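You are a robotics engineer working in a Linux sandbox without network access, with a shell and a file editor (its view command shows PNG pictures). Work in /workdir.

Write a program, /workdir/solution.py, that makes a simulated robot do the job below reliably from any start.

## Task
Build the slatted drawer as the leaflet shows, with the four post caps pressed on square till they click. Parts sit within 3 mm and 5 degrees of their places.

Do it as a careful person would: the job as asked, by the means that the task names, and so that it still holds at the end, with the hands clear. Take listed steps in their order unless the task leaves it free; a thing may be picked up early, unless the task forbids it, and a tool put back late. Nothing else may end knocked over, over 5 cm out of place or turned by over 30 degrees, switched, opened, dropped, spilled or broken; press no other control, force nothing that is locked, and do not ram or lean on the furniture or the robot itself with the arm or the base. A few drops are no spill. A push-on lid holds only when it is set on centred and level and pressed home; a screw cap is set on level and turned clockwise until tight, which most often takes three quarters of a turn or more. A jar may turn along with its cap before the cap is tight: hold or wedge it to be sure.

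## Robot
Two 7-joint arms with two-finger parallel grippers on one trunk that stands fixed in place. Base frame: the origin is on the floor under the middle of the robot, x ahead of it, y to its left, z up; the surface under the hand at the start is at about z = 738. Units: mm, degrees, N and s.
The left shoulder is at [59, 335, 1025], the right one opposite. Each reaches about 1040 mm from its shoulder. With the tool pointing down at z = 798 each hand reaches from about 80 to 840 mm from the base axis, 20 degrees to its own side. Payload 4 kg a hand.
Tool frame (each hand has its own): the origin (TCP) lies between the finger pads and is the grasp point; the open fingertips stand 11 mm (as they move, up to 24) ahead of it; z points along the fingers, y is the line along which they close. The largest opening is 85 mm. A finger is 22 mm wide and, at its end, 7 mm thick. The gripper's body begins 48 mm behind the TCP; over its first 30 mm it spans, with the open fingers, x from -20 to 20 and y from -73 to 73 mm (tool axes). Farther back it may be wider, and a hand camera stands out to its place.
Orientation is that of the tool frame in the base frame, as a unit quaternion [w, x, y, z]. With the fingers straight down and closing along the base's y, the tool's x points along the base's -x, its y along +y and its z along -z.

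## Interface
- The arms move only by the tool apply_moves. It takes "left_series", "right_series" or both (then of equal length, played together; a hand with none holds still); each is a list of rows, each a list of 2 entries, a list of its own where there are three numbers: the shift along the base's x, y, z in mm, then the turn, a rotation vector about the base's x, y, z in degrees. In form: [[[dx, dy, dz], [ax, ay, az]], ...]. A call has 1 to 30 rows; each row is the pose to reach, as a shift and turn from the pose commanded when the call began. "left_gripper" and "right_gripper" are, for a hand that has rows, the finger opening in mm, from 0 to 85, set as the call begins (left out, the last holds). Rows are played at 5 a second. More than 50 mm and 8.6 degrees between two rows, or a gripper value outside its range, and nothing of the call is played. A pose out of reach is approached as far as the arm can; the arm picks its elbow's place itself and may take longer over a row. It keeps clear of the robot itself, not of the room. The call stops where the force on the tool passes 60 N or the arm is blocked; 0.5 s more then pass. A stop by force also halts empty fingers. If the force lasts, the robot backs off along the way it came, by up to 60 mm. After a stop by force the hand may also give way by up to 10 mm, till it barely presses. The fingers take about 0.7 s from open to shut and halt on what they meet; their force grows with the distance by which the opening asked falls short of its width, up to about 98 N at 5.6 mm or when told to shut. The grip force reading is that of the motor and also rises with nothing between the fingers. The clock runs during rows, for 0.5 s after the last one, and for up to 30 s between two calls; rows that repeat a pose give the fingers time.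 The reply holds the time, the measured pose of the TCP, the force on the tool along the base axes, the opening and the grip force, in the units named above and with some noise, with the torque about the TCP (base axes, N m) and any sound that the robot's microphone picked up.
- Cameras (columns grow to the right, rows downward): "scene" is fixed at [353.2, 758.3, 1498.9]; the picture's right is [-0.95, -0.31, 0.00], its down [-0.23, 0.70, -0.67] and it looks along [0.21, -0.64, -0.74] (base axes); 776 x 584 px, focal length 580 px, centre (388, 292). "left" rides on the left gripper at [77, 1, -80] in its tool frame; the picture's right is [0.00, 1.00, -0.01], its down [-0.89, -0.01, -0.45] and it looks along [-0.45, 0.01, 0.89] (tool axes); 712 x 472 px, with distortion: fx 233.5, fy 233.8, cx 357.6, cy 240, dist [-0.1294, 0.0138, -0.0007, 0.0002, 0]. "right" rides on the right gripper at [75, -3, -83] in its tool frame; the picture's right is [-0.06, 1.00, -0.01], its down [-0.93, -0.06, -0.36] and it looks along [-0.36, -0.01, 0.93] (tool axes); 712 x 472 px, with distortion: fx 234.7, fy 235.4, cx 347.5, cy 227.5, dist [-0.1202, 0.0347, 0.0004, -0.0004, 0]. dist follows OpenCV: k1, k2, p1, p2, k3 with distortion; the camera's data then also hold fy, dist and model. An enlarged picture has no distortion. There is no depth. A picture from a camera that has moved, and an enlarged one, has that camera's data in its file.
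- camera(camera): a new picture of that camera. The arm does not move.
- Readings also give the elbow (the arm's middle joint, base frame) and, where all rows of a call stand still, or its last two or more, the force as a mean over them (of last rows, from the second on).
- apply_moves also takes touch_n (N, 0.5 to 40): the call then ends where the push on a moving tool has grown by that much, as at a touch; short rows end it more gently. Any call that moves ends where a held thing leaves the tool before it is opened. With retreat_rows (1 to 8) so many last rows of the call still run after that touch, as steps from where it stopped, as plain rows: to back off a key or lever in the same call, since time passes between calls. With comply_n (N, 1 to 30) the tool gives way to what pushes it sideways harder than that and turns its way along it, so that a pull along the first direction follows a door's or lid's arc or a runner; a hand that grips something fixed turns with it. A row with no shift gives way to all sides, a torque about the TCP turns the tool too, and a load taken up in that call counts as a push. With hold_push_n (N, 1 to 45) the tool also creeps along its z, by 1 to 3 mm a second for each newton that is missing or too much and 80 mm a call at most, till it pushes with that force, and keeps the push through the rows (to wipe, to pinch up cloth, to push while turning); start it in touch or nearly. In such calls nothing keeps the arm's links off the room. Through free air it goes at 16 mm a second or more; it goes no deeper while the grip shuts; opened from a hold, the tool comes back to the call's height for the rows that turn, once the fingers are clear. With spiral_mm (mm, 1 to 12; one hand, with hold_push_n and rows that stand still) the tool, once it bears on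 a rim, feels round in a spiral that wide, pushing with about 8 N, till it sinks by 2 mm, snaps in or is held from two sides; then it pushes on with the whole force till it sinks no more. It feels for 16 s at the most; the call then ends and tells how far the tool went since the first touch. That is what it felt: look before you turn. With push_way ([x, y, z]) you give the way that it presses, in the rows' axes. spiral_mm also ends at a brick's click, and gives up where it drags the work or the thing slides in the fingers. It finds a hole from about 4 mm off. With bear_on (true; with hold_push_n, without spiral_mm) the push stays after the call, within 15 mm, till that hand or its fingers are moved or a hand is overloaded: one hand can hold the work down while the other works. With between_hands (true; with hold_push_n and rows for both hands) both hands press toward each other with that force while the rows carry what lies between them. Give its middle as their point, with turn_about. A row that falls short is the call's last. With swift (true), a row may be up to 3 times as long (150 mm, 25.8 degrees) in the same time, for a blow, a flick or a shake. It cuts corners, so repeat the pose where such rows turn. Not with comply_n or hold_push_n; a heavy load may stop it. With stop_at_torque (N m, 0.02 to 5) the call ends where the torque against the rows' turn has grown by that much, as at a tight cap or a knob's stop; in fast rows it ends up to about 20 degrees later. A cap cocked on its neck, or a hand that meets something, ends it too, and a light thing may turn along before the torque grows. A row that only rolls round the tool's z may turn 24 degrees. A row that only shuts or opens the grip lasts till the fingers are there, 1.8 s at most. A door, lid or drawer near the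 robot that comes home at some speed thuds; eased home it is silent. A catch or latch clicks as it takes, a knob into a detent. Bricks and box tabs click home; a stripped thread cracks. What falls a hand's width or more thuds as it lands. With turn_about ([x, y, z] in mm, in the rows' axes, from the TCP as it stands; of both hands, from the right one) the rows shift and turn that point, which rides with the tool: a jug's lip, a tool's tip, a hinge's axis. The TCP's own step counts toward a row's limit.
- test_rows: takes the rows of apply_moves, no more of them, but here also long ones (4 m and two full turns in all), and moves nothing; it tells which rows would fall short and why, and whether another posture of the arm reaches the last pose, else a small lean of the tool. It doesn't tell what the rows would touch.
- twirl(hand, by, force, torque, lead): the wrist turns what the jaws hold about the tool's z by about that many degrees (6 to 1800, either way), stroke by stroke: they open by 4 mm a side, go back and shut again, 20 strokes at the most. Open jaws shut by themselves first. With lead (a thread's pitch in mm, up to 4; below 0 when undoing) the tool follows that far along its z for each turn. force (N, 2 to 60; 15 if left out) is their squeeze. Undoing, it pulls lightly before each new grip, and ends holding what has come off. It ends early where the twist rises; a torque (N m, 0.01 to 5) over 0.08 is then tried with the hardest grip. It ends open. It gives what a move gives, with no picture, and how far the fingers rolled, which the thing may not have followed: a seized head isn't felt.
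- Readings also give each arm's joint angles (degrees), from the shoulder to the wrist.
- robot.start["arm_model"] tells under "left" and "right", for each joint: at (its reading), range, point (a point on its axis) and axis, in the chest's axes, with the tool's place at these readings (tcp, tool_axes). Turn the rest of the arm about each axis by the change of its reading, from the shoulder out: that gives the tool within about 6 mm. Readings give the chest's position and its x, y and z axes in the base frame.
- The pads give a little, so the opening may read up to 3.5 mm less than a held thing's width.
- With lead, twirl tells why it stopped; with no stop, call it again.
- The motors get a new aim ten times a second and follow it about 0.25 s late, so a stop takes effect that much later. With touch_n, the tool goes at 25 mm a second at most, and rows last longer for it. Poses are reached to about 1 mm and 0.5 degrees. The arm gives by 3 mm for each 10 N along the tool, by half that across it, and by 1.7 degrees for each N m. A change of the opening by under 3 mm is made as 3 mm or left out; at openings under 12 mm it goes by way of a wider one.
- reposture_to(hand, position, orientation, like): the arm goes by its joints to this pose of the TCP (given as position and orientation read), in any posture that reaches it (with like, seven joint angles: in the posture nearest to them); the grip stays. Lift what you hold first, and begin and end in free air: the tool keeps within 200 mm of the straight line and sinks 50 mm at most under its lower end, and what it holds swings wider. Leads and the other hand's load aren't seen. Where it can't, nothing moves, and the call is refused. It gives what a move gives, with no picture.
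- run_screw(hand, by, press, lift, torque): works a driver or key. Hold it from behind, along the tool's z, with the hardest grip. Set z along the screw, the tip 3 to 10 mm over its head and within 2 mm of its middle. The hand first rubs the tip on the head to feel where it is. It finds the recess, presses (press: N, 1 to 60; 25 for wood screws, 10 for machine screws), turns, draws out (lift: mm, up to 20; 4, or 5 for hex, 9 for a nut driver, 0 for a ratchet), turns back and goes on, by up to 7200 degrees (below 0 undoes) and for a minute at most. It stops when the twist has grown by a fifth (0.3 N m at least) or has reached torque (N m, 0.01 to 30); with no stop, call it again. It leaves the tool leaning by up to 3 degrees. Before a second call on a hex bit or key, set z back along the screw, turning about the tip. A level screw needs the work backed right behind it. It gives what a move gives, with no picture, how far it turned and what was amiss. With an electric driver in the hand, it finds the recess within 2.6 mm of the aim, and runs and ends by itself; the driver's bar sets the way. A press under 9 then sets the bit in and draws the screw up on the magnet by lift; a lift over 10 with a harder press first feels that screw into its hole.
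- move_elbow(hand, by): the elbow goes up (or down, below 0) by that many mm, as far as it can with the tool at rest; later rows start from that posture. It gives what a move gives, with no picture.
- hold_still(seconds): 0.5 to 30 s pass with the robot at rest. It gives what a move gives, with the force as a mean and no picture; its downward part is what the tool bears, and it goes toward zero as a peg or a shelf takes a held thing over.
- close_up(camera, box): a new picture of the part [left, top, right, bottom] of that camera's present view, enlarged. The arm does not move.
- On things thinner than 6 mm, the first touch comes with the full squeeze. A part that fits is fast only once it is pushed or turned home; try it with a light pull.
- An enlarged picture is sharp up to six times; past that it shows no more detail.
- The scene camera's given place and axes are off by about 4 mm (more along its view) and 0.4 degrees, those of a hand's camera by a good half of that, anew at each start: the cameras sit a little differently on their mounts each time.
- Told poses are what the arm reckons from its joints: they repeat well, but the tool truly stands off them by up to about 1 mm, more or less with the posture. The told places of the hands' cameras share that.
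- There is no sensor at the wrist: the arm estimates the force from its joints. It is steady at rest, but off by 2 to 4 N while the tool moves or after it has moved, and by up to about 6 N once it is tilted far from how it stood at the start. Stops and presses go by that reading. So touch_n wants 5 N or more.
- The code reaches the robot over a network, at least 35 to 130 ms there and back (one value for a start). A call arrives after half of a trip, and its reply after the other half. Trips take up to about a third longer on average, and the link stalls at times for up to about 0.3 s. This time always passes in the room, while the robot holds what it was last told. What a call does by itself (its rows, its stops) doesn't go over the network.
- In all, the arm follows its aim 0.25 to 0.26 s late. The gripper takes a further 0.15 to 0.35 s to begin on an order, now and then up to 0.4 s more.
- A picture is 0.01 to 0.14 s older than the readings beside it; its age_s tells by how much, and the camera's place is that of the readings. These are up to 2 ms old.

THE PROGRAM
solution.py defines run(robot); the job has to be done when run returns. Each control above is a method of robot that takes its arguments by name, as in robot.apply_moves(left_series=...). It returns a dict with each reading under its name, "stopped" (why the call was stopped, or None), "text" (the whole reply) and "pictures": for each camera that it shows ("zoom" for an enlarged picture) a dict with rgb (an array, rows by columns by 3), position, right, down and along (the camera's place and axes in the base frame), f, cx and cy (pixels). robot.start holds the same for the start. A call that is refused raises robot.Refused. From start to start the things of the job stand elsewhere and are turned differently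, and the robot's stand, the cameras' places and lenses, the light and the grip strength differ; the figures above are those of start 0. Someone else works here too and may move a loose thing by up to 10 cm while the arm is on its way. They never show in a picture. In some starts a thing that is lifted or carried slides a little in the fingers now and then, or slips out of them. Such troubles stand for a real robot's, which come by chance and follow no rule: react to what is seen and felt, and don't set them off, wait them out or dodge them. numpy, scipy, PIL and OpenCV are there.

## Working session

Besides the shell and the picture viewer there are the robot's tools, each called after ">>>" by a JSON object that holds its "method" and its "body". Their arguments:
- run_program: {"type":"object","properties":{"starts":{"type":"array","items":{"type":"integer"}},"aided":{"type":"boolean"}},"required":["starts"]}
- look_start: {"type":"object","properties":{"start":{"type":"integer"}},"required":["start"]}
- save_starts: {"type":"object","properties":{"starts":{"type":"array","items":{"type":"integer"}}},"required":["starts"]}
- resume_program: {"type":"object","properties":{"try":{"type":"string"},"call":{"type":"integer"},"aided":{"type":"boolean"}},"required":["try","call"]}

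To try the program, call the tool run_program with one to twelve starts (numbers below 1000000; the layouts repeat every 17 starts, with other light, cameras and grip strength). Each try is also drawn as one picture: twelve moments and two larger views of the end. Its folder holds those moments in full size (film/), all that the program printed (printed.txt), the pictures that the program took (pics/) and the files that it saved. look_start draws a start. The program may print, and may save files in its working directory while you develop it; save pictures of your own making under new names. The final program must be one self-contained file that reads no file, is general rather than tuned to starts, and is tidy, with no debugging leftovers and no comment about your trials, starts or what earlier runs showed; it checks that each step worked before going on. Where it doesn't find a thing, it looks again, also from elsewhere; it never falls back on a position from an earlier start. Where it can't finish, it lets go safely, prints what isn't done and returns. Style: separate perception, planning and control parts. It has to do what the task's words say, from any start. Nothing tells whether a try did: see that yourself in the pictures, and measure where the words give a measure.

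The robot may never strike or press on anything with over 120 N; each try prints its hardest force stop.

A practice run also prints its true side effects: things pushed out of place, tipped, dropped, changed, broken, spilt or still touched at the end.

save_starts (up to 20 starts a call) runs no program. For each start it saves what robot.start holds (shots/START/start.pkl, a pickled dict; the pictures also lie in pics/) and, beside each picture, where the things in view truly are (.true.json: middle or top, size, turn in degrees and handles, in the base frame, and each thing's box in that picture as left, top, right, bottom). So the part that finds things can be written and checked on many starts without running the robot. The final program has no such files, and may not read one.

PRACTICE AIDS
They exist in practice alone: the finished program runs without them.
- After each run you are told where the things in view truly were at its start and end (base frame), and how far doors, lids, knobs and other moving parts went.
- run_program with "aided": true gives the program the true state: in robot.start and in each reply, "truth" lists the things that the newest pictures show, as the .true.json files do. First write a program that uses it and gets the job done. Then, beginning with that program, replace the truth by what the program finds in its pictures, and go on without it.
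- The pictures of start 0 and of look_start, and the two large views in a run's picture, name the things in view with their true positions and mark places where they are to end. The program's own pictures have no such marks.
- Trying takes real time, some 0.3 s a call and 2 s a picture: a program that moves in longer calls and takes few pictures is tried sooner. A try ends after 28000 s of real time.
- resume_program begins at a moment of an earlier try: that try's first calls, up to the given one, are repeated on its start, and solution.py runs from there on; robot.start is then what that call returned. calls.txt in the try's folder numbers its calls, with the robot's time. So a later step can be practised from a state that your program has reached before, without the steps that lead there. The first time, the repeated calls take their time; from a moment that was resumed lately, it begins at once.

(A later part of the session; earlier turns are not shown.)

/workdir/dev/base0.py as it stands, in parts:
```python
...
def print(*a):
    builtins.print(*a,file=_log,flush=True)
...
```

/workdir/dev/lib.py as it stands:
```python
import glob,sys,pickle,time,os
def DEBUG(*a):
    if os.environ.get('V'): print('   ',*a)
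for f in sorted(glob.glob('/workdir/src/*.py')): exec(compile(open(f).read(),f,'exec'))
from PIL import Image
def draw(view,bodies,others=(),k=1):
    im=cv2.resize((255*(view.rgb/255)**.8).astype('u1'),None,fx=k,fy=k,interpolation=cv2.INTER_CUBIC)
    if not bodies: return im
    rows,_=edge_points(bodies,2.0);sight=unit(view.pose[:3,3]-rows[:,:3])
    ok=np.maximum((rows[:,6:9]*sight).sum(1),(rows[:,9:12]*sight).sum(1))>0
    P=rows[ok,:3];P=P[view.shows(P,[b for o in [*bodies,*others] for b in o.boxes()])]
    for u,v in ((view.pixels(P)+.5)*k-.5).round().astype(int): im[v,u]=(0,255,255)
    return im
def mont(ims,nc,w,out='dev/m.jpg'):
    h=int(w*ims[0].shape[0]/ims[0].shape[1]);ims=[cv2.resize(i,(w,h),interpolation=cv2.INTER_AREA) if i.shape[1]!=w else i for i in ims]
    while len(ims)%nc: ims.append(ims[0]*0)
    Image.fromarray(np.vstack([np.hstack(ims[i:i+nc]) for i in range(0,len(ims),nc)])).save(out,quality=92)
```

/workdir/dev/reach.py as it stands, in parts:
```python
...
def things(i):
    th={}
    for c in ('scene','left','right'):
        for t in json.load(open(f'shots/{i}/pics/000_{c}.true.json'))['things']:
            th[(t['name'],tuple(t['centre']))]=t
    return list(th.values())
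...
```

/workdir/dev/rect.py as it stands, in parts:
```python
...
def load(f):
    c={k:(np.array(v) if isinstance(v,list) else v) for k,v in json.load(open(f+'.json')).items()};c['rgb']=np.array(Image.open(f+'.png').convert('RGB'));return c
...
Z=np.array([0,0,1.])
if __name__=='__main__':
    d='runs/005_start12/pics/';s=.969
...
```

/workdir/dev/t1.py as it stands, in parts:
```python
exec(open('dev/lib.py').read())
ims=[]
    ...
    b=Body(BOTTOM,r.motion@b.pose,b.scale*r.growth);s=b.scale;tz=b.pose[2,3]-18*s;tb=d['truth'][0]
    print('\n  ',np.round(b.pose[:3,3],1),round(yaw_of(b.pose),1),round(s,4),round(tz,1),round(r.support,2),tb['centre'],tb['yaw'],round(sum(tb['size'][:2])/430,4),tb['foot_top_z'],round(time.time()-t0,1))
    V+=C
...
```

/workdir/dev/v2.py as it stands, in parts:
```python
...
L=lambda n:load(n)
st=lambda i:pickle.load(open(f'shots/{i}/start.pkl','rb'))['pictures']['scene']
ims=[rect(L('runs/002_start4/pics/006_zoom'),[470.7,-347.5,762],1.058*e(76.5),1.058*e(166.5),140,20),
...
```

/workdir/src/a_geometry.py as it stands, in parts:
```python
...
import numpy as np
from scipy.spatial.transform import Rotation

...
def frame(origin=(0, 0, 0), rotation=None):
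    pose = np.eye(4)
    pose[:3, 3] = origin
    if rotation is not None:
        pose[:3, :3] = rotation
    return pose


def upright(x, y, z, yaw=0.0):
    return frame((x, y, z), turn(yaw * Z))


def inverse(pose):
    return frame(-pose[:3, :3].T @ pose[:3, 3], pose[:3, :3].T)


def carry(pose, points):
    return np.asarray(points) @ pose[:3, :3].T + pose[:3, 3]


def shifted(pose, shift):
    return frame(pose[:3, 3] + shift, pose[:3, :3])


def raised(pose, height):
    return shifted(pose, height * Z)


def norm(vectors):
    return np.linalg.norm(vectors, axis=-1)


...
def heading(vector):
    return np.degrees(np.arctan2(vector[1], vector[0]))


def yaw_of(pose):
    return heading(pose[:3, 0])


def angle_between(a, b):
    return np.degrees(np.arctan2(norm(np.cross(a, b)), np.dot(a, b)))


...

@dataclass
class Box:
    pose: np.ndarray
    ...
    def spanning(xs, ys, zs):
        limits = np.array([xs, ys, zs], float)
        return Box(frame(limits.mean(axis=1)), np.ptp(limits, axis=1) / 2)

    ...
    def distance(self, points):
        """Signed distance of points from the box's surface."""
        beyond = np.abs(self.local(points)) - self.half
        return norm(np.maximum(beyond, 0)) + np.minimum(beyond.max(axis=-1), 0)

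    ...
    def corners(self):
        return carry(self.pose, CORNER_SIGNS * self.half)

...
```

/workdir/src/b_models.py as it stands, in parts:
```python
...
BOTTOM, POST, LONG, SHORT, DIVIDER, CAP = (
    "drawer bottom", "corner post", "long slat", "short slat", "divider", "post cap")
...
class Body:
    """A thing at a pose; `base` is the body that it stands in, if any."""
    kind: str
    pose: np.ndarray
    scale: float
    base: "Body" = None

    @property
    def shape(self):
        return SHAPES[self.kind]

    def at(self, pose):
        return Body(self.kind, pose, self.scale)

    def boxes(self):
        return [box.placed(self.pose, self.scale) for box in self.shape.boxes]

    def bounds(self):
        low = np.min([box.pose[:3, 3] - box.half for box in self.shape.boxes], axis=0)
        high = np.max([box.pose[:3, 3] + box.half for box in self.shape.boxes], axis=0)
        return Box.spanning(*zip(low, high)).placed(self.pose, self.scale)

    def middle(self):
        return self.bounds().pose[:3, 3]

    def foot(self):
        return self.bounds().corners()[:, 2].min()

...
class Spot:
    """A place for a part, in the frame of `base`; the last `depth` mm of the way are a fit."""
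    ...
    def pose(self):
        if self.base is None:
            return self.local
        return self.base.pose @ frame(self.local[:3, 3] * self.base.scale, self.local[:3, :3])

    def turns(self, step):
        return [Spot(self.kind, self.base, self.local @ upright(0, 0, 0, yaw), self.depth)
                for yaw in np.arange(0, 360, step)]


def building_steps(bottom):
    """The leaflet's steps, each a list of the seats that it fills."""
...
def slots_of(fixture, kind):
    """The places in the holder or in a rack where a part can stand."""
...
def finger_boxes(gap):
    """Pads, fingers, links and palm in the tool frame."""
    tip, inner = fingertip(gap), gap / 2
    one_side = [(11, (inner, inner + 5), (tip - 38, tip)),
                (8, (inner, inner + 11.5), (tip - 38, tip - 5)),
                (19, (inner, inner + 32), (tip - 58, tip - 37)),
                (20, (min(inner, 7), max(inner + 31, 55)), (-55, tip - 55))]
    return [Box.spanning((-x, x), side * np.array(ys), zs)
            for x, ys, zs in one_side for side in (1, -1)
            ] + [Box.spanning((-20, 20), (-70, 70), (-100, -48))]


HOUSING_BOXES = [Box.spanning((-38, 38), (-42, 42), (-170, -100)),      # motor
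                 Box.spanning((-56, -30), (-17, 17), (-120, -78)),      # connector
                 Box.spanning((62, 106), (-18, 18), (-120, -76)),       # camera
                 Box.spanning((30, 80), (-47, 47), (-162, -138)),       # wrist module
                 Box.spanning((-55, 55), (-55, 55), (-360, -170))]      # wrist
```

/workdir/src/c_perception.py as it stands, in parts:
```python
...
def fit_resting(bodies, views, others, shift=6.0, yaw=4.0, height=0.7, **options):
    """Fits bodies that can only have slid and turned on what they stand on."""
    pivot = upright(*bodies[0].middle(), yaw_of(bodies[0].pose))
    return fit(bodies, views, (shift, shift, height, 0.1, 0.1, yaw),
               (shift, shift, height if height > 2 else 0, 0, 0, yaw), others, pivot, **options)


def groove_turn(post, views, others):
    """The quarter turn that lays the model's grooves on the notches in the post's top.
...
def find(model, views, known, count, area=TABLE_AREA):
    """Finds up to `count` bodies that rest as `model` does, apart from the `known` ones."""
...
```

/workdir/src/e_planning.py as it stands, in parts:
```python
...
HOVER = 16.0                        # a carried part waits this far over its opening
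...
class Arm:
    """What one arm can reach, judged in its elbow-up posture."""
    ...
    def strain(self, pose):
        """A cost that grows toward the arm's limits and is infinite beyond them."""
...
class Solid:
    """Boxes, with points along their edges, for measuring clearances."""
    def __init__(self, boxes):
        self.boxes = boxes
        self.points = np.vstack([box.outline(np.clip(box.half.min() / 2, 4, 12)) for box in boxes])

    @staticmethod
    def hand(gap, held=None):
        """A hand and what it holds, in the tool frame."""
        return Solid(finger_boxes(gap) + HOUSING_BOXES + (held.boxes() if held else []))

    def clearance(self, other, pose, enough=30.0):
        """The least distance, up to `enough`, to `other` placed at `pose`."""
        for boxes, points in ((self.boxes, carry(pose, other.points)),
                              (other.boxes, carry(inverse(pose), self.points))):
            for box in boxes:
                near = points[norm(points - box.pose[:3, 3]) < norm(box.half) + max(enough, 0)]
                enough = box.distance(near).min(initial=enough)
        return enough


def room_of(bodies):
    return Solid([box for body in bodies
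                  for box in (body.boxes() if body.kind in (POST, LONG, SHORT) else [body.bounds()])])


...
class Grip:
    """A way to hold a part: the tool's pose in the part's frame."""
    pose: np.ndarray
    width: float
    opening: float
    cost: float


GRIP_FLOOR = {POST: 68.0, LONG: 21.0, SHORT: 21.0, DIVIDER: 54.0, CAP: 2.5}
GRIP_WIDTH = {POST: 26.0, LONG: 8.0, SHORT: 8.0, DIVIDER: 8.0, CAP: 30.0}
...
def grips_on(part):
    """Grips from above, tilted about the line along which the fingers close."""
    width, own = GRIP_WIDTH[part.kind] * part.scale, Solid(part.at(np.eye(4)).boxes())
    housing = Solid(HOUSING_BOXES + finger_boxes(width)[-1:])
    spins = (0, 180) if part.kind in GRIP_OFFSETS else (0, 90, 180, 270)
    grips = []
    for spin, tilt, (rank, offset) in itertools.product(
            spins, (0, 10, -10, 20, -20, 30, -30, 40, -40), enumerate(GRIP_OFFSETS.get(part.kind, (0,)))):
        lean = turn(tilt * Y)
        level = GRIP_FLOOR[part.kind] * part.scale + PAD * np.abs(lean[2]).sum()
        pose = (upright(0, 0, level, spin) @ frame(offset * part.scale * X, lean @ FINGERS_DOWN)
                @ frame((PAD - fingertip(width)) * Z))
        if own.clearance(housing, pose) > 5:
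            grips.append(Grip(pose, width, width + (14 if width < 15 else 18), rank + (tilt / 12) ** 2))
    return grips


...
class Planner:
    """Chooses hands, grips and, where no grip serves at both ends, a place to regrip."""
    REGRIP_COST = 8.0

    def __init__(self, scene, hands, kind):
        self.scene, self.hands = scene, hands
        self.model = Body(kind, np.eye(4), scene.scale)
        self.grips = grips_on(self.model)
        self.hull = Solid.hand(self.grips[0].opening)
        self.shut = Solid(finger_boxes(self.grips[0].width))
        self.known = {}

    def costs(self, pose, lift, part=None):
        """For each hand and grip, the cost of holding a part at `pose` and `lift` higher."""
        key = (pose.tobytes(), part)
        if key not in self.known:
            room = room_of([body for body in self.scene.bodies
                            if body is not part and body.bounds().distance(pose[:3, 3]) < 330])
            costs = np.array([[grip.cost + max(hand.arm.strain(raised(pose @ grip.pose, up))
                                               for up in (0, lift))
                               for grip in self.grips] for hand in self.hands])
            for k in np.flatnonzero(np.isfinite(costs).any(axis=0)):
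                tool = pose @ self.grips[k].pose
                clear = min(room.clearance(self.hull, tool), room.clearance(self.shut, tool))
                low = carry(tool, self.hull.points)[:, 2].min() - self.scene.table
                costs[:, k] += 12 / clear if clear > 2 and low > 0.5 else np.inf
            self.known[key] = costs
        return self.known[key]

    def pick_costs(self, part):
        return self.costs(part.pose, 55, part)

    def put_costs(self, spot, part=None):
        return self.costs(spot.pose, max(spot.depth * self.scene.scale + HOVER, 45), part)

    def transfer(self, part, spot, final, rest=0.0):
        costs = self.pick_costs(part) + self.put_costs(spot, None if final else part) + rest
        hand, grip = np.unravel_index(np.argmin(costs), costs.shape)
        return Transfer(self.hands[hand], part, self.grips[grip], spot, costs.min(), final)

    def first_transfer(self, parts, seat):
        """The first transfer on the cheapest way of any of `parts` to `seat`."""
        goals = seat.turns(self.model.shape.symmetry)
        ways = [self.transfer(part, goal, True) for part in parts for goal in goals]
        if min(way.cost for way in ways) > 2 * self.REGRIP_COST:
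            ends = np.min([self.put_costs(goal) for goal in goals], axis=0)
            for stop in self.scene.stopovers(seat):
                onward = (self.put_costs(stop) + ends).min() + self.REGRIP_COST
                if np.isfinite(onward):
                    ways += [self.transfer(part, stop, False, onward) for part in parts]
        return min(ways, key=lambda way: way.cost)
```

```bash
cd /workdir && cat > src/d_scene.py <<'EOF'


# ---- Keeping track of the scene ------------------------------------------------------

REST_HEIGHT = {POST: PLATE, DIVIDER: RACK_FLOOR + TAB, LONG: RACK_FLOOR - EAR,
               SHORT: RACK_FLOOR - EAR, CAP: 0.0}


def stands_in(part, spot):
    offset = carry(inverse(spot.pose), part.pose[:3, 3])
    return np.all(np.abs(offset) < (8 if part.kind in (POST, CAP) else 40, 8, 20))


class Scene:
    """What is known of the table and of the things on it."""

    def __init__(self):
        self.bodies, self.built = [], {}
        self.bottom, self.table, self.scale = None, 738.0, 1.0

    def set_bottom(self, bottom):
        self.bodies = [bottom] + [body for body in self.bodies if body is not self.bottom]
        self.bottom, self.table, self.scale = bottom, bottom.foot(), bottom.scale

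    def loose(self, kind):
        return [body for body in self.bodies if body.kind == kind and body not in self.built.values()]

    def group(self, body):
        """What `body` stands in, followed by all that stands in that."""
        base = body.base or body
        return [base] + [other for other in self.bodies if other.base is base]

    def apart_from(self, bodies):
        return [body for body in self.bodies if body not in bodies]

    def move(self, bodies, motion):
        for body in bodies:
            body.pose = motion @ body.pose

    def calibrate(self, views, mounts, top):
        """Fits the cameras' mounts and the kit's size to the bottom, whose `top` was felt."""
        guess = self.bottom.at(raised(self.bottom.pose, top - self.bottom.pose[2, 3]))
        rough = fit([self.bottom], views, (5, 5, 5, 0, 0, 2), growth=0.03, mounts=mounts)
        for mount, correction in rough.corrections.items():
            mount.correction = correction
        guess = Body(BOTTOM, rough.motion @ self.bottom.pose, self.scale * rough.growth)
        DEBUG("calibration before touch", np.round(guess.pose[:3, 3], 1), round(guess.scale, 4), "top", top)
        guess.pose[2, 3] = top
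        fine = fit([guess], views, (5, 5, 0.3, 0, 0, 2), growth=0.03, mounts=mounts)
        for mount, correction in fine.corrections.items():
            mount.correction = correction
        self.set_bottom(Body(BOTTOM, fine.motion @ guess.pose, guess.scale * fine.growth))
        DEBUG("calibration", round(self.scale, 4), round(self.table, 1), round(fine.support, 2), *[np.round(m.correction[:3, 3], 1) for m in mounts], CHECK(self.bottom))
        return fine.support > 0.45

    def track(self, body, views, screens=()):
        """Follows a small shift of the group that `body` belongs to. False if it isn't there."""
        group = self.group(body)
        self.move(group, frame((self.table - group[0].foot()) * Z))
        result = fit_resting(group, views, [*self.apart_from(group), *screens], 6, 3 if group[1:] else 6)
        DEBUG("  track", group[0].kind, round(result.support, 2), MOTION(result.motion, body), np.round(result.spread[:3], 1), SHOW(views, group, result.motion, screens))
        if result.support > 0.4:
            self.move(group, result.motion)
        return result.support > 0.4

    def pinpoint(self, part, views):
        """Fits one loose part closely. False if it isn't there."""
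        if not self.track(part, views):
            return False
        others = self.apart_from([part])
        slide = 6 if part.kind in (LONG, SHORT, DIVIDER) else 1.5
        result = fit([part], views, (slide, 1.5, 0, 0, 0, 3), (slide, 1.5, 0, 0, 0, 9 / slide), others)
        DEBUG("  pinpoint", part.kind, round(result.support, 2), MOTION(result.motion, part), np.round(result.spread[:2], 1), CHECK(part.at(result.motion @ part.pose)))
        if result.support > 0.45:
            self.move([part], result.motion)
        return result.support > 0.45

    def take_stock(self, views):
        """Keeps what is still where it was, and searches `views` for the rest."""
        for base in [body for body in self.bodies if body.base is None and body.kind != LEAFLET]:
            if not self.track(base, views) and base is not self.bottom:
                self.bodies = self.apart_from(self.group(base))
        for kind, count in KIT.items():
            missing = count - sum(body.kind == kind for body in self.bodies)
            if missing:
                model = Body(kind, upright(0, 0, self.table + REST_HEIGHT[kind] * self.scale), self.scale)
                self.bodies += find(model, views, self.bodies, missing)
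        for post in self.loose(POST):
            if post.base is None:
                post.pose = post.pose @ upright(0, 0, 0, groove_turn(post, views, self.apart_from([post]))[0])
        for kind in (HOLDER, LONG_RACK, SHORT_RACK):
            parts = [body for body in self.bodies if FIXTURE_FOR.get(body.kind) == kind and not body.base]
            if parts:
                self.find_fixture(kind, parts, views)
        DEBUG("stock", *["\n   " + body.kind + " " + CHECK(body) for body in self.bodies])

    def find_fixture(self, kind, parts, views):
        """Places the holder or rack in which `parts` stand."""
        first, model = parts[0], Body(kind, np.eye(4), self.scale)
        if kind == HOLDER and parts[1:]:
            yaws = [heading(max((part.pose[:3, 3] - first.pose[:3, 3] for part in parts), key=norm))]
        else:
            yaws = yaw_of(first.pose) + np.array([0, 90] if kind == HOLDER else [0])
        guesses = []
        for yaw, slot in itertools.product(yaws, slots_of(model, first.kind)):
            guess = model.at(upright(*first.pose[:2, 3], self.table, yaw) @ upright(*-slot.pose[:2, 3], 0))
            inside = [part for part in parts
                      if any(stands_in(part, spot) for spot in slots_of(guess, part.kind))]
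            result = fit_resting([guess], views, self.bodies, 6, 2, 0)
            guesses.append((len(inside) + result.support, guess.at(result.motion @ guess.pose), inside))
        score, fixture, inside = max(guesses, key=lambda guess: guess[0])
        DEBUG("fixture", kind, round(score, 2), *[np.round(carry(inverse(fixture.pose), part.pose[:3, 3]) / self.scale, 1) for part in inside])
        self.bodies.append(fixture)
        for part in inside:
            part.base = fixture

    def vacant(self, spots):
        return [spot for spot in spots
                if not any(stands_in(part, spot) for part in self.group(spot.base)[1:])]

    def free_places(self, near, radius, count):
        """Places on the table, between the known things and `radius` clear of them."""
        outline = cv2.convexHull(np.float32([body.pose[:2, 3] for body in self.bodies]))
        grid = np.array([(x, y, self.table + 10) for x in range(260, 720, 20) for y in range(-500, 520, 20)
                         if cv2.pointPolygonTest(outline, (x, y), False) >= 0]).reshape(-1, 3)
        clear = np.min([body.bounds().distance(grid) for body in self.bodies], axis=0)
        places = []
        for place in sorted(grid[clear > radius], key=lambda place: norm(place[:2] - near[:2])):
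            if len(places) < count and all(norm(place - other) > 80 for other in places):
                places.append(place)
        return [place[:2] for place in places]

    def stopovers(self, seat):
        """Where a part on its way to `seat` can be set down and gripped anew."""
        if seat.kind == POST:
            sockets = building_steps(self.bottom)[0] + [
                slot for holder in self.loose(HOLDER) for slot in slots_of(holder, POST)]
            return [spot for socket in self.vacant(sockets) for spot in socket.turns(90)]
        if seat.kind == CAP:
            return [spot for place in self.free_places(np.array([450, seat.pose[1, 3] / 2]), 45, 4)
                    for spot in Spot(CAP, None, upright(*place, self.table), 0).turns(45)]
        return []
EOF
python3 - <<'EOF'
p='/workdir/src/e_planning.py';s=open(p).read()
a=s.index("    def costs(self, pose, lift, part=None):");b=s.index("    def pick_costs")
s=s[:a]+'''    def crowding(self, tool, part):
        """A cost that grows as the hand at `tool` nears things other than `part`."""
        key = (tuple(np.round(tool[:3], 2).flat), part)
        if key not in self.crowdings:
            if part not in self.rooms:
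                self.rooms[part] = room_of(self.scene.apart_from([part]))
            clear = min(self.rooms[part].clearance(hull, tool) for hull in (self.open, self.shut))
            low = carry(tool, self.open.points)[:, 2].min() - self.scene.table
            self.crowdings[key] = 12 / clear if clear > 2 and low > 0.5 else np.inf
        return self.crowdings[key]

    def costs(self, pose, lift, part):
        """For each hand and grip, the cost of holding `part` at `pose` and `lift` higher."""
        key = (pose.tobytes(), part)
        if key not in self.tables:
            tools = [pose @ grip.pose for grip in self.grips]
            table = np.array([[grip.cost + max(hand.arm.strain(tool), hand.arm.strain(raised(tool, lift)))
                               for grip, tool in zip(self.grips, tools)] for hand in self.hands])
            for k in np.flatnonzero(np.isfinite(table).any(axis=0)):
                table[:, k] += self.crowding(tools[k], part)
            self.tables[key] = table
        return self.tables[key]

'''+s[b:]
s=s.replace("self.hull = Solid.hand","self.open = Solid.hand").replace("        self.known = {}\n","        self.rooms, self.crowdings, self.tables = {}, {}, {}\n")
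s=s.replace('''    def put_costs(self, spot, part=None):
        return self.costs(spot.pose, max(spot.depth * self.scene.scale + HOVER, 45), part)''','''    def put_costs(self, spot):
        return self.costs(spot.pose, max(spot.depth * self.scene.scale + HOVER, 45), None)''')
s=s.replace("self.put_costs(spot, None if final else part)","self.put_costs(spot)")
a=s.index("    def clearance(self");b=s.index("def room_of")
s=s[:a]+'''    def clearance(self, other, pose, enough=30.0):
        """The least distance, up to `enough`, to `other` placed at `pose`."""
        for solid, points in ((self, carry(pose, other.points)), (other, carry(inverse(pose), self.points))):
            low, high = solid.extents[:, 0] - max(enough, 0), solid.extents[:, 1] + max(enough, 0)
            points = points[np.all((points > low.min(axis=0)) & (points < high.max(axis=0)), axis=1)]
            if len(points):
                near = np.all((points.max(axis=0) > low) & (points.min(axis=0) < high), axis=1)
                enough = min([enough] + [solid.boxes[k].distance(points).min() for k in np.flatnonzero(near)])
        return enough


'''+s[b:]
s=s.replace('''        self.boxes = boxes
''','''        self.boxes = boxes
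        self.extents = np.array([np.sort(box.corners(), axis=0)[[0, -1]] for box in boxes])
''')
open(p,'w').write(s)
p='/workdir/src/d_scene.py';s=open(p).read()
s=s.replace("        guess = self.bottom.at(raised(self.bottom.pose, top - self.bottom.pose[2, 3]))\n","")
open(p,'w').write(s)
EOF
cat > dev/t2.py <<'EOF'
# offline planning test on truth layouts
exec(open('dev/lib.py').read())
sys.path.insert(0,'dev');from reach import things
from types import SimpleNamespace as NS
def truth_scene(i):
    T={(t['name'],tuple(np.round(np.array(t['centre'][:2])/6))):t for j in (i+17,i) for t in things(j)}.values()
    U=[]
    for t in T:
        if not any(u['name']==t['name'] and norm(np.subtract(u['centre'],t['centre'])[:2])<12 for u in U): U.append(t)
    T=U
    b=[t for t in T if t['name']==BOTTOM][0];s=b['size'][0]/260;tz=b['foot_top_z'][0]
    S=Scene();S.set_bottom(Body(BOTTOM,upright(*b['centre'][:2],tz+18*s,b['yaw']),s))
    for t in T:
        if t['name'] in KIT: S.bodies.append(Body(t['name'],upright(*t['centre'][:2],tz+REST_HEIGHT[t['name']]*s,t['yaw']),s))
    for k in(HOLDER,LONG_RACK,SHORT_RACK):
        P=[p for p in S.bodies if FIXTURE_FOR.get(p.kind)==k];c=np.mean([p.pose[:2,3] for p in P],0)
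        f=Body(k,upright(*c,tz,heading(P[-1].pose[:3,3]-P[0].pose[:3,3]) if k==HOLDER else yaw_of(P[0].pose)),s);S.bodies.append(f)
        for p in P:p.base=f
    return S
if __name__=='__main__':
  for i in eval(sys.argv[1]):
    st=pickle.load(open(f'shots/{i}/start.pkl','rb'));H=[NS(side=s,arm=Arm(s,st)) for s in('left','right')];S=truth_scene(i);t0=time.time();o=[]
    for step in building_steps(S.bottom):
        o.append('|')
        while step:
            pl={k:Planner(S,H,k) for k in {s.kind for s in step}}
            if not S.loose(step[0].kind): break
            W=[(pl[s.kind].first_transfer(S.loose(s.kind),s),s) for s in step];w,seat=max(W,key=lambda w:w[0].cost)
            tilt=angle_between(w.grip.pose[:3,2],-Z)
            o.append('%s%s%s%d:%.0f%s'%(w.part.kind[0],w.hand.side[0].upper(),'-+'[int(w.grip.pose[2,0]>=-1e-6)],round(tilt),w.cost,'' if w.final else '>'))
            w.part.pose=w.spot.pose;w.part.base=w.spot.base
            if w.final: S.built[seat]=w.part;step.remove(seat)
    print(i,*o,round(time.time()-t0))
EOF
python3 dev/t2.py "range(0,17,2)" > /tmp/a & python3 dev/t2.py "range(1,17,2)" >/tmp/b; wait; cat /tmp/a /tmp/b
```

```text
0 | cR+10:3 cR+0:1 cR+0:1 cR+0:1 | lL+0:3 lL+0:3 sL+0:3 sL+0:3 | sL+0:4 sL+0:inf lL+0:3 lL+0:3 | dL+0:inf | pR+0:5 pL+0:4 8
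2 | cL-10:2 cL+0:1 cR+0:1 cR+0:1 | sL+0:4 lL+0:3 lL+0:3 sL+0:3 | sL+0:inf sL+0:inf lL+0:3 lL+0:4 | dL+0:1 | pL-10:5 pL+20:10 9
4 | cR+0:2 cR+0:1 cR+0:1 cR+0:1 | lR+0:3 lR+0:3 sL+0:3 sL+0:3 | sL+0:inf sL+0:inf lL+0:3 lL+0:3 | dL+0:1 | pL+0:4 pL+10:5 10
6 | cR+10:2 cR+0:1 cR+0:1 cR+0:1 | sR-40:33 lR+0:3 sL+0:3 lL+0:3 | sL+0:inf sL+0:inf lL+0:3 lR+0:3 | dL+0:1 | pL+10:7 pR-10:6 9
8 | cL+0:1 cR+0:1 cL+0:1 cR+0:1 | sL+0:4 lL+0:4 lL+0:4 sL+0:3 | sL+0:inf sL+0:inf lL-10:4 lL-10:4 | dL+0:1 | pR+0:5 pL+0:4 9
10 | cR+20:7 cR+0:2 cR+0:1 cR+0:1 | sL+0:3 sL+0:3 lL+0:3 lL+0:3 | lL+0:4 lL-10:4 sL+0:3 sL+0:inf | dL+0:1 | pL+0:5 pR+20:11 9
12 | cL+10:2 cR+0:1 cR+0:1 cR+0:1 | sL+0:4 lL+0:3 lL+0:3 sL+0:3 | sL+0:3 sL+0:inf lL+0:3 lL+0:3 | dL+0:1 | pR+0:4 pL+0:4 9
14 | cL+10:3 cR+10:2 cR+0:1 cR+0:1 | lL+0:3 lL+0:4 sL+0:3 sL+0:3 | lL-10:4 lL-10:4 sL+0:4 sL+0:inf | dL+0:1 | pL+0:5 pL+10:6 9
16 | cL+10:3 cR+0:1 cR+0:1 cR+0:1 | lL+0:3 lL+0:3 sL+0:3 sL+0:3 | sL+0:inf sL+0:inf lL+0:3 lL+0:3 | dL+0:1 | pL+0:4 pR+0:4 9
1 | cL+0:1 cL+0:1 cL+0:1 cL+0:1 | lL+0:3 lL+0:3 sL+0:3 sL+0:3 | lL+0:4 lL+0:4 sL+0:3 sL+0:inf | dL+0:1 | pL+10:6 pL-10:8 9
3 | cL+20:8 cR+10:3 cR+0:1 cR+0:1 | sL+10:6 lL+10:4 lL+0:3 sL+0:3 | sL+0:inf sL+0:inf lL+0:4 lL+0:3 | dL+0:1 | pR+10:6 pR+30:17 9
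5 | cL+0:1 cL+0:1 cR+0:1 cR+0:1 | sL+0:3 sL+0:3 lL+0:3 lL+0:3 | sL+0:5 sL+0:inf lL+0:3 lL+0:4 | dL+0:1 | pL+0:4 pL+20:10 8
7 | cL+0:1 cR+0:1 cR+0:1 cR+0:1 | lL+0:3 lL+0:3 sL+0:3 sL+0:3 | lL+0:3 lL+0:3 sL+0:3 sL+0:inf | dL-20:8 | pR+0:5 pL+0:4 8
9 | cL+20:7 cR+10:2 cR+0:1 cR+0:1 | lL+0:3 lL+0:3 sL+0:3 sL+0:3 | sL+0:4 sL+0:inf lL+0:3 lL+0:3 | dL+0:1 | pR+0:5 pL+0:inf 10
11 | cL+10:3 cL+10:2 cL+10:3 cL+10:2 | lL+0:3 lL+0:3 sL+0:3 sL+0:3 | sL+0:inf sL+0:inf lL+0:3 lL+0:4 | dL+0:1 | pL+0:4 pL+0:5 8
13 | cR+20:6 cR+0:1 cR+0:1 cR+0:1 | lL-10:6 sL+0:4 sL+20:15 lL+0:3 | sL+0:inf sL+0:inf lL-10:6 lL+0:3 | dL+0:inf | pR+20:10 pR-10:6 8
15 | cR+10:3 cR+0:1 cR+0:1 cR+0:1 | sR+10:7 lR+10:4 lL+0:3 sL+0:3 | sL+0:inf sL+0:inf lL-10:5 lL+0:3 | dL+0:inf | pR+10:7 pR+0:5 8
```

```bash
cd /workdir && python3 - <<'EOF'
def sub(p,*pairs):
    s=open(p).read()
    for a,b in zip(pairs[::2],pairs[1::2]):
        assert s.count(a)==1,(p,a,s.count(a));s=s.replace(a,b)
    open(p,'w').write(s)
sub('src/b_models.py',
'''            ] + [Box.spanning((-20, 20), (-70, 70), (-100, -48))]''','''            ]''',
'''            for x, ys, zs in one_side for side in (1, -1)
            ]''','''            for x, ys, zs in one_side for side in (1, -1)]''',
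'''HOUSING_BOXES = [Box.spanning((-38, 38)''','''HOUSING_BOXES = [Box.spanning((-20, 20), (-40, 40), (-60, -48)),        # palm
                 Box.spanning((-20, 20), (-72, 72), (-100, -56)),       # knuckles
                 Box.spanning((-38, 38)''',
'''`base` is the body that it stands in, if any."""''','''`spot` is the place in another body where it stands, if any."""''',
'''    base: "Body" = None

''','''    spot: "Spot" = None

    @property
    def base(self):
        return self.spot.base if self.spot else None

''')
sub('src/d_scene.py',
'''            inside = [part for part in parts
                      if any(stands_in(part, spot) for spot in slots_of(guess, part.kind))]
            result = fit_resting([guess], views, self.bodies, 6, 2, 0)
            guesses.append((len(inside) + result.support, guess.at(result.motion @ guess.pose), inside))''',
'''            inside = {part: spot for part in parts for spot in slots_of(guess, part.kind)
                      if stands_in(part, spot)}
            result = fit_resting([guess], views, self.bodies, 6, 2, 0)
            self.move([guess], result.motion)
            guesses.append((len(inside) + result.support, guess, inside))''',
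'''        for part in inside:
            part.base = fixture''','''        for part, spot in inside.items():
            part.spot = spot''',
'''        return []
''','''        step = [spot for step in building_steps(self.bottom) for spot in step
                if spot.kind == seat.kind and spot.depth == seat.depth]
        return [spot for other in self.vacant(step) for spot in other.turns(180)]
''')
sub('src/e_planning.py',"LONG: 21.0, SHORT: 21.0","LONG: 22.0, SHORT: 22.0",
"Solid(HOUSING_BOXES + finger_boxes(width)[-1:])","Solid(HOUSING_BOXES)",
"        return self.costs(part.pose, 55, part)","        return self.costs(part.pose, max(clear_height(part.spot), 55), part)",
"max(spot.depth * self.scene.scale + HOVER, 45)","max(clear_height(spot), 45)",
'''@dataclass
class Transfer:''','''def clear_height(spot):
    """How far over `spot` a part is free of it."""
    return HOVER + (spot.depth * spot.base.scale if spot and spot.base else 0)


@dataclass
class Transfer:''',
"    cost: float\n    final: bool\n","    seat: Spot      # the seat that this fills; None for a stopover\n    cost: float\n",
"def transfer(self, part, spot, final, rest=0.0):","def transfer(self, part, spot, seat=None, rest=0.0):",
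"spot, costs.min(), final)","spot, seat, costs.min())")
s=open('src/e_planning.py').read()
s=s[:s.index("    def first_transfer")]+'''    def first_transfer(self, part, seat, regrip):
        """The first transfer on the cheapest way of `part` to `seat`."""
        goals = seat.turns(part.shape.symmetry)
        ways = [self.transfer(part, goal, seat) for goal in goals]
        if regrip and min(way.cost for way in ways) > self.REGRIP_COST + self.pick_costs(part).min():
            ends = np.min([self.put_costs(goal) for goal in goals], axis=0)
            for stop in self.scene.stopovers(seat):
                onward = (self.put_costs(stop) + ends).min() + self.REGRIP_COST
                ways.append(self.transfer(part, stop, None, onward))
        return min(ways, key=lambda way: way.cost)

    def next_transfers(self, seats):
        """Shares the loose parts out among `seats`; returns the first transfer toward each."""
        parts, chosen = self.scene.loose(self.kind), []
        for regrip in (False, True) if parts else ():
            ways = [[self.first_transfer(part, seat, regrip) for seat in seats] for part in parts]
            pairs = linear_sum_assignment([[min(way.cost, 1e3) ** 2 for way in row] for row in ways])
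            chosen = [ways[i][k] for i, k in zip(*pairs)]
            if max(way.cost for way in chosen) < 1.5 * self.REGRIP_COST:
                break
        return [way for way in chosen if np.isfinite(way.cost)]


def plan_pull(scene, hands, handle):
    """A shift of the rack in which `handle` stands that brings all its parts within reach."""
    rack, *parts = scene.group(handle)
    room, load = room_of(scene.apart_from([rack, *parts])), room_of([rack, *parts])
    inward = rack.pose[:3, 1] * -np.sign(rack.pose[0, 1])
    planners = {part.kind: Planner(scene, hands, part.kind) for part in parts}
    best, best_cost = np.zeros(3), np.inf
    for distance in range(0, 160, 10):
        shift = distance * inward
        if distance and room.clearance(load, frame(shift)) < 5:
            break
        cost = max(planners[part.kind].strains(shifted(part.pose, shift), 55).min() for part in parts)
        if cost < best_cost:
            best, best_cost = shift, cost
        if cost < (1 if distance else 5):
            break
    return best
'''
open('src/e_planning.py','w').write(s)
sub('src/e_planning.py',
'''        self.scene, self.hands = scene, hands
        self.model = Body(kind, np.eye(4), scene.scale)
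        self.grips = grips_on(self.model)
''','''        self.scene, self.hands, self.kind = scene, hands, kind
        self.grips = grips_on(Body(kind, np.eye(4), scene.scale))
''',"REGRIP_COST = 8.0","REGRIP_COST = 10.0",
'''            tools = [pose @ grip.pose for grip in self.grips]
            table = np.array([[grip.cost + max(hand.arm.strain(tool), hand.arm.strain(raised(tool, lift)))
                               for grip, tool in zip(self.grips, tools)] for hand in self.hands])
''','''            table = self.strains(pose, lift)
''',"self.crowding(tools[k], part)","self.crowding(pose @ self.grips[k].pose, part)",
'''    def costs(self, pose, lift, part):
        """For each hand and grip, the cost of holding `part` at `pose` and `lift` higher."""
''','''    def strains(self, pose, lift):
        """For each hand and grip, the cost of holding a part at `pose` and `lift` higher."""
        return np.array([[grip.cost + max(hand.arm.strain(raised(pose @ grip.pose, up)) for up in (0, lift))
                          for grip in self.grips] for hand in self.hands])

    def costs(self, pose, lift, part):
''')
sub('src/a_geometry.py',"from scipy.spatial","from scipy.optimize import linear_sum_assignment\nfrom scipy.spatial")
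sub('dev/t2.py',"        for p in P:p.base=f","        for p in P:p.spot=min(slots_of(f,p.kind),key=lambda s:norm(s.pose[:3,3]-p.pose[:3,3]))")
s=open('dev/t2.py').read();s=s[:s.index("    for step in building")]+'''    sl=min(S.loose(SHORT),key=lambda p:p.pose[0,3]);sh=plan_pull(S,H,sl);o.append('pull %d'%round(norm(sh)));S.move(S.group(sl),frame(sh))
    for step in building_steps(S.bottom):
        o.append('|')
        while step:
            if len(S.loose(SHORT))==1:
                d=S.loose(DIVIDER)[0];d.spot=max(slots_of(d.base,DIVIDER),key=lambda s:norm(s.pose[:3,3]-S.loose(SHORT)[0].middle()));d.pose=d.spot.pose
            W=[w for k in {s.kind for s in step} for w in Planner(S,H,k).next_transfers([s for s in step if s.kind==k])]
            if not W:
                if S.loose(step[0].kind): o.append('STUCK')
                break
            w=max(W,key=lambda w:w.cost)
            tilt=angle_between(w.grip.pose[:3,2],-Z)
            o.append('%s%s%s%d:%.0f%s'%(w.part.kind[0],w.hand.side[0].upper(),'-+'[int(w.grip.pose[2,0]>=-1e-6)],round(tilt),w.cost,'' if w.seat else '>'))
            w.part.pose=w.spot.pose;w.part.spot=w.spot
            if w.seat: S.built[w.seat]=w.part;step.remove(w.seat)
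    print(i,*o,round(time.time()-t0))
'''
open('dev/t2.py','w').write(s)
open('dev/ed.py','w').write('''def sub(p,*pairs):
    s=open(p).read()
    for a,b in zip(pairs[::2],pairs[1::2]):
        assert s.count(a)==1,(p,a,s.count(a));s=s.replace(a,b)
    open(p,'w').write(s)
def between(p,a,b,new):
    s=open(p).read();i=s.index(a);j=s.index(b,i) if b else len(s);open(p,'w').write(s[:i]+new+s[j:])
''')
EOF
python3 dev/t2.py "range(0,17,2)" > /tmp/a & python3 dev/t2.py "range(1,17,2)" >/tmp/b; wait; cat /tmp/a /tmp/b
```

```text
0 pull 70 | cR+10:3 cR+0:1 cR+0:1 cR+0:1 | lL+0:3 lL+0:3 sL+0:3 sL+0:3 | sL+0:3 lL+0:3 lL+0:3 sL+0:3 | dL+0:1 | pR+0:5 pL+0:4 7
2 pull 0 | cL-10:2 cL+0:1 cR+0:1 cR+0:1 | sL+0:3 lL+0:3 lL+0:3 sL+0:3 | lL+0:3 lL+0:3 sL+0:2 sL+0:2 | dL+0:1 | pR+10:5 pL+0:4 7
4 pull 0 | cR+0:2 cR+0:1 cR+0:1 cR+0:1 | lR+0:3 lR+0:3 sL+0:3 sL+0:3 | lL+0:3 lL+0:2 sL+0:2 sL+0:2 | dL+0:1 | pL+10:5 pL+0:4 8
6 pull 0 | cR+10:2 cR+0:1 cR+0:1 cR+0:1 | sL+0:14> lR+0:3 lL+0:2 sR+0:2 sL+0:3 | lL+0:3 lR+0:3 sL+0:3 sL-40:26 | dL+0:1 | pR-10:6 pL+0:4 8
8 pull 0 | cR+0:1 cL+0:1 cL+0:1 cR+0:1 | lL+0:4 sL+0:3 lL+0:3 sL+0:3 | lL-10:4 lL-10:4 sL+0:2 sL+0:2 | dL+0:1 | pL+0:5 pL+0:4 7
10 pull 0 | cR+20:7 cR+0:2 cR+0:1 cR+0:1 | lL+0:3 sL+0:3 sL+0:3 lL+0:3 | lL+0:4 sL+0:3 lL+0:3 sL+0:3 | dL+0:1 | pR+0:5 pR+0:4 7
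12 pull 0 | cL+10:2 cR+0:1 cR+0:1 cR+0:1 | sL+0:3 lL+0:3 lL+0:3 sL+0:3 | lL+0:3 sL+0:3 lL+0:3 sL+0:3 | dL+0:1 | pL+0:4 pR+0:4 7
14 pull 0 | cL+10:3 cR+10:2 cR+0:1 cR+0:1 | lL+0:4 lL+0:3 sL+0:3 sL+0:3 | lL+0:4 sL+0:4 lL+0:4 sL+0:3 | dL+0:1 | pR-10:6 pR+0:4 8
16 pull 0 | cL+10:3 cR+0:1 cR+0:1 cR+0:1 | lL+0:3 lL+0:3 sL+0:3 sL+0:3 | lL+0:3 lL+0:2 sL+0:2 sL+0:2 | dL+0:1 | pL+0:4 pR+0:4 8
1 pull 0 | cL+0:1 cL+0:1 cL+0:1 cL+0:1 | lL+0:3 sL+0:3 sL+0:3 lL+0:3 | lL+0:4 lL+0:3 sL+0:3 sL+0:3 | dL+0:1 | pR+10:6 pR+0:4 7
3 pull 0 | cL+20:8 cR+10:3 cR+0:1 cR+0:1 | sL+10:6 lL+10:4 sL+0:3 lL+0:3 | lL+0:4 sL+0:2 sL+10:6 lL+0:2 | dL+0:1 | pR+10:5 pL+0:4 7
5 pull 0 | cL+0:1 cL+0:1 cL+0:1 cR+0:1 | sL+0:3 sL+0:3 lL+0:3 lL+0:3 | lL+0:3 lL+0:3 sL+0:2 sL+0:2 | dL+0:1 | pL+0:4 pR+0:4 7
7 pull 0 | cR+0:1 cL+0:1 cR+0:1 cR+0:1 | sL+0:3 sL+0:3 lL+0:3 lL+0:3 | sL+0:3 sL+10:4 lL+0:3 lL+0:3 | dL+0:1 | pL+0:4 pL+0:4 7
9 pull 0 | cL+20:7 cR+10:2 cR+0:1 cR+0:1 | sL+0:3 sL+0:3 lL+0:3 lL+0:3 | lL+0:3 sL+0:3 sL+0:3 lL+0:3 | dL+0:1 | pR+0:9 pL+0:4 7
11 pull 0 | cL+10:4 cL+10:3 cL+10:2 cR+0:1 | lL+0:3 lL+0:3 sL+0:3 sL+0:3 | lL+0:3 lL+0:3 sL+0:2 sL+0:2 | dL+0:1 | pL+0:4 pR+0:4 7
13 pull 0 | cR+20:6 cR+0:1 cR+0:1 cR+0:1 | sL+20:14 lL-10:6 sL+0:3 lL+0:3 | lL-10:5 lL+0:3 STUCK | STUCK | pR-10:6 pR+0:4 6
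15 pull 0 | cR+10:3 cR+0:1 cR+0:1 cR+0:1 | sR+10:6 lR+10:4 lL+0:3 sL+0:3 | lL-10:4 sL+0:3 sL-40:28 lL+0:3 | dL+10:2 | pR+0:4 pR+0:4 7
```

```bash
cd /workdir && cat > dev/t3.py <<'EOF'
__name__='x'
exec(open('dev/t2.py').read())
ims=[]
for i in (0,7,13,15):
    S=truth_scene(i);im=np.full((800,1100,3),255,'u1');px=lambda P:np.int32(np.c_[650-P[:,1],1000-P[:,0]])
    for b in S.bodies: cv2.polylines(im,[cv2.convexHull(px(b.bounds().corners()))],True,(0,150,0) if b.kind==DIVIDER else (0,0,0),1,cv2.LINE_AA)
    for y,c in((335,(255,0,0)),(-335,(0,0,255))): cv2.circle(im,(650-y,1000-59),712,c,1)
    cv2.putText(im,str(i),(10,40),0,1,(0,0,0));ims.append(im)
mont(ims,2,700)
EOF
python3 dev/t3.py
```

```text
Traceback (most recent call last):
  File "/workdir/dev/t3.py", line 2, in <module>
    exec(open('dev/t2.py').read())
    ~~~~^^^^^^^^^^^^^^^^^^^^^^^^^^
  File "<string>", line 2, in <module>
  File "<string>", line 4, in <module>
  File "/workdir/src/b_models.py", line 117, in <module>
    @dataclass(eq=False)
     ~~~~~~~~~^^^^^^^^^^
AttributeError: 'NoneType' object has no attribute '__dict__'. Did you mean: '__dir__'?
```

View /workdir/dev/m.jpg

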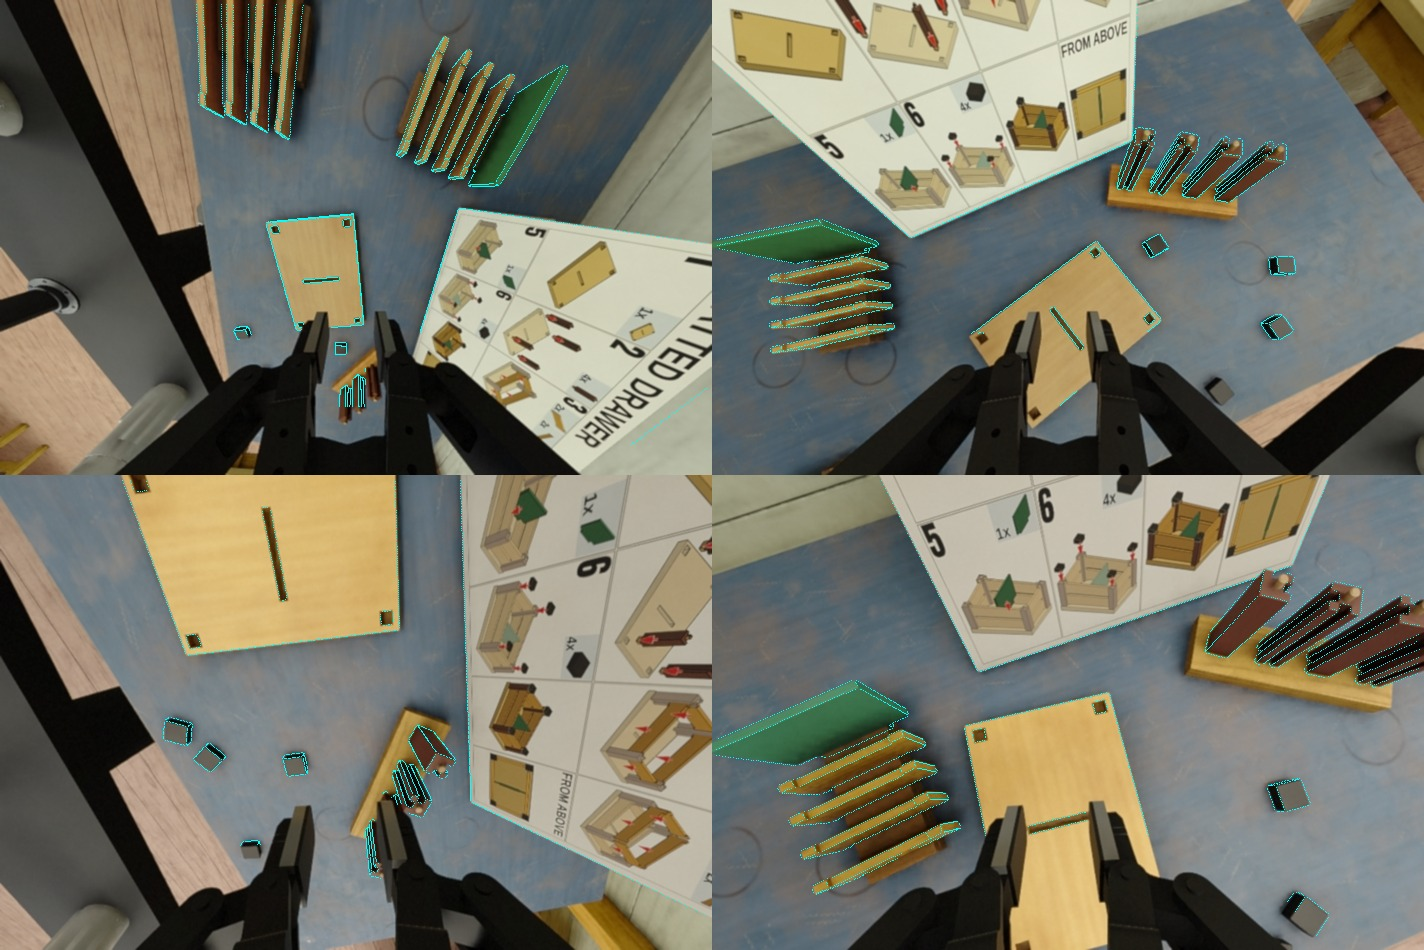

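```bash
cd /workdir && sed -i 's/spot: "Spot" = None/spot: object = None/' src/b_models.py && python3 dev/t3.py
```

```text
(no output)
```

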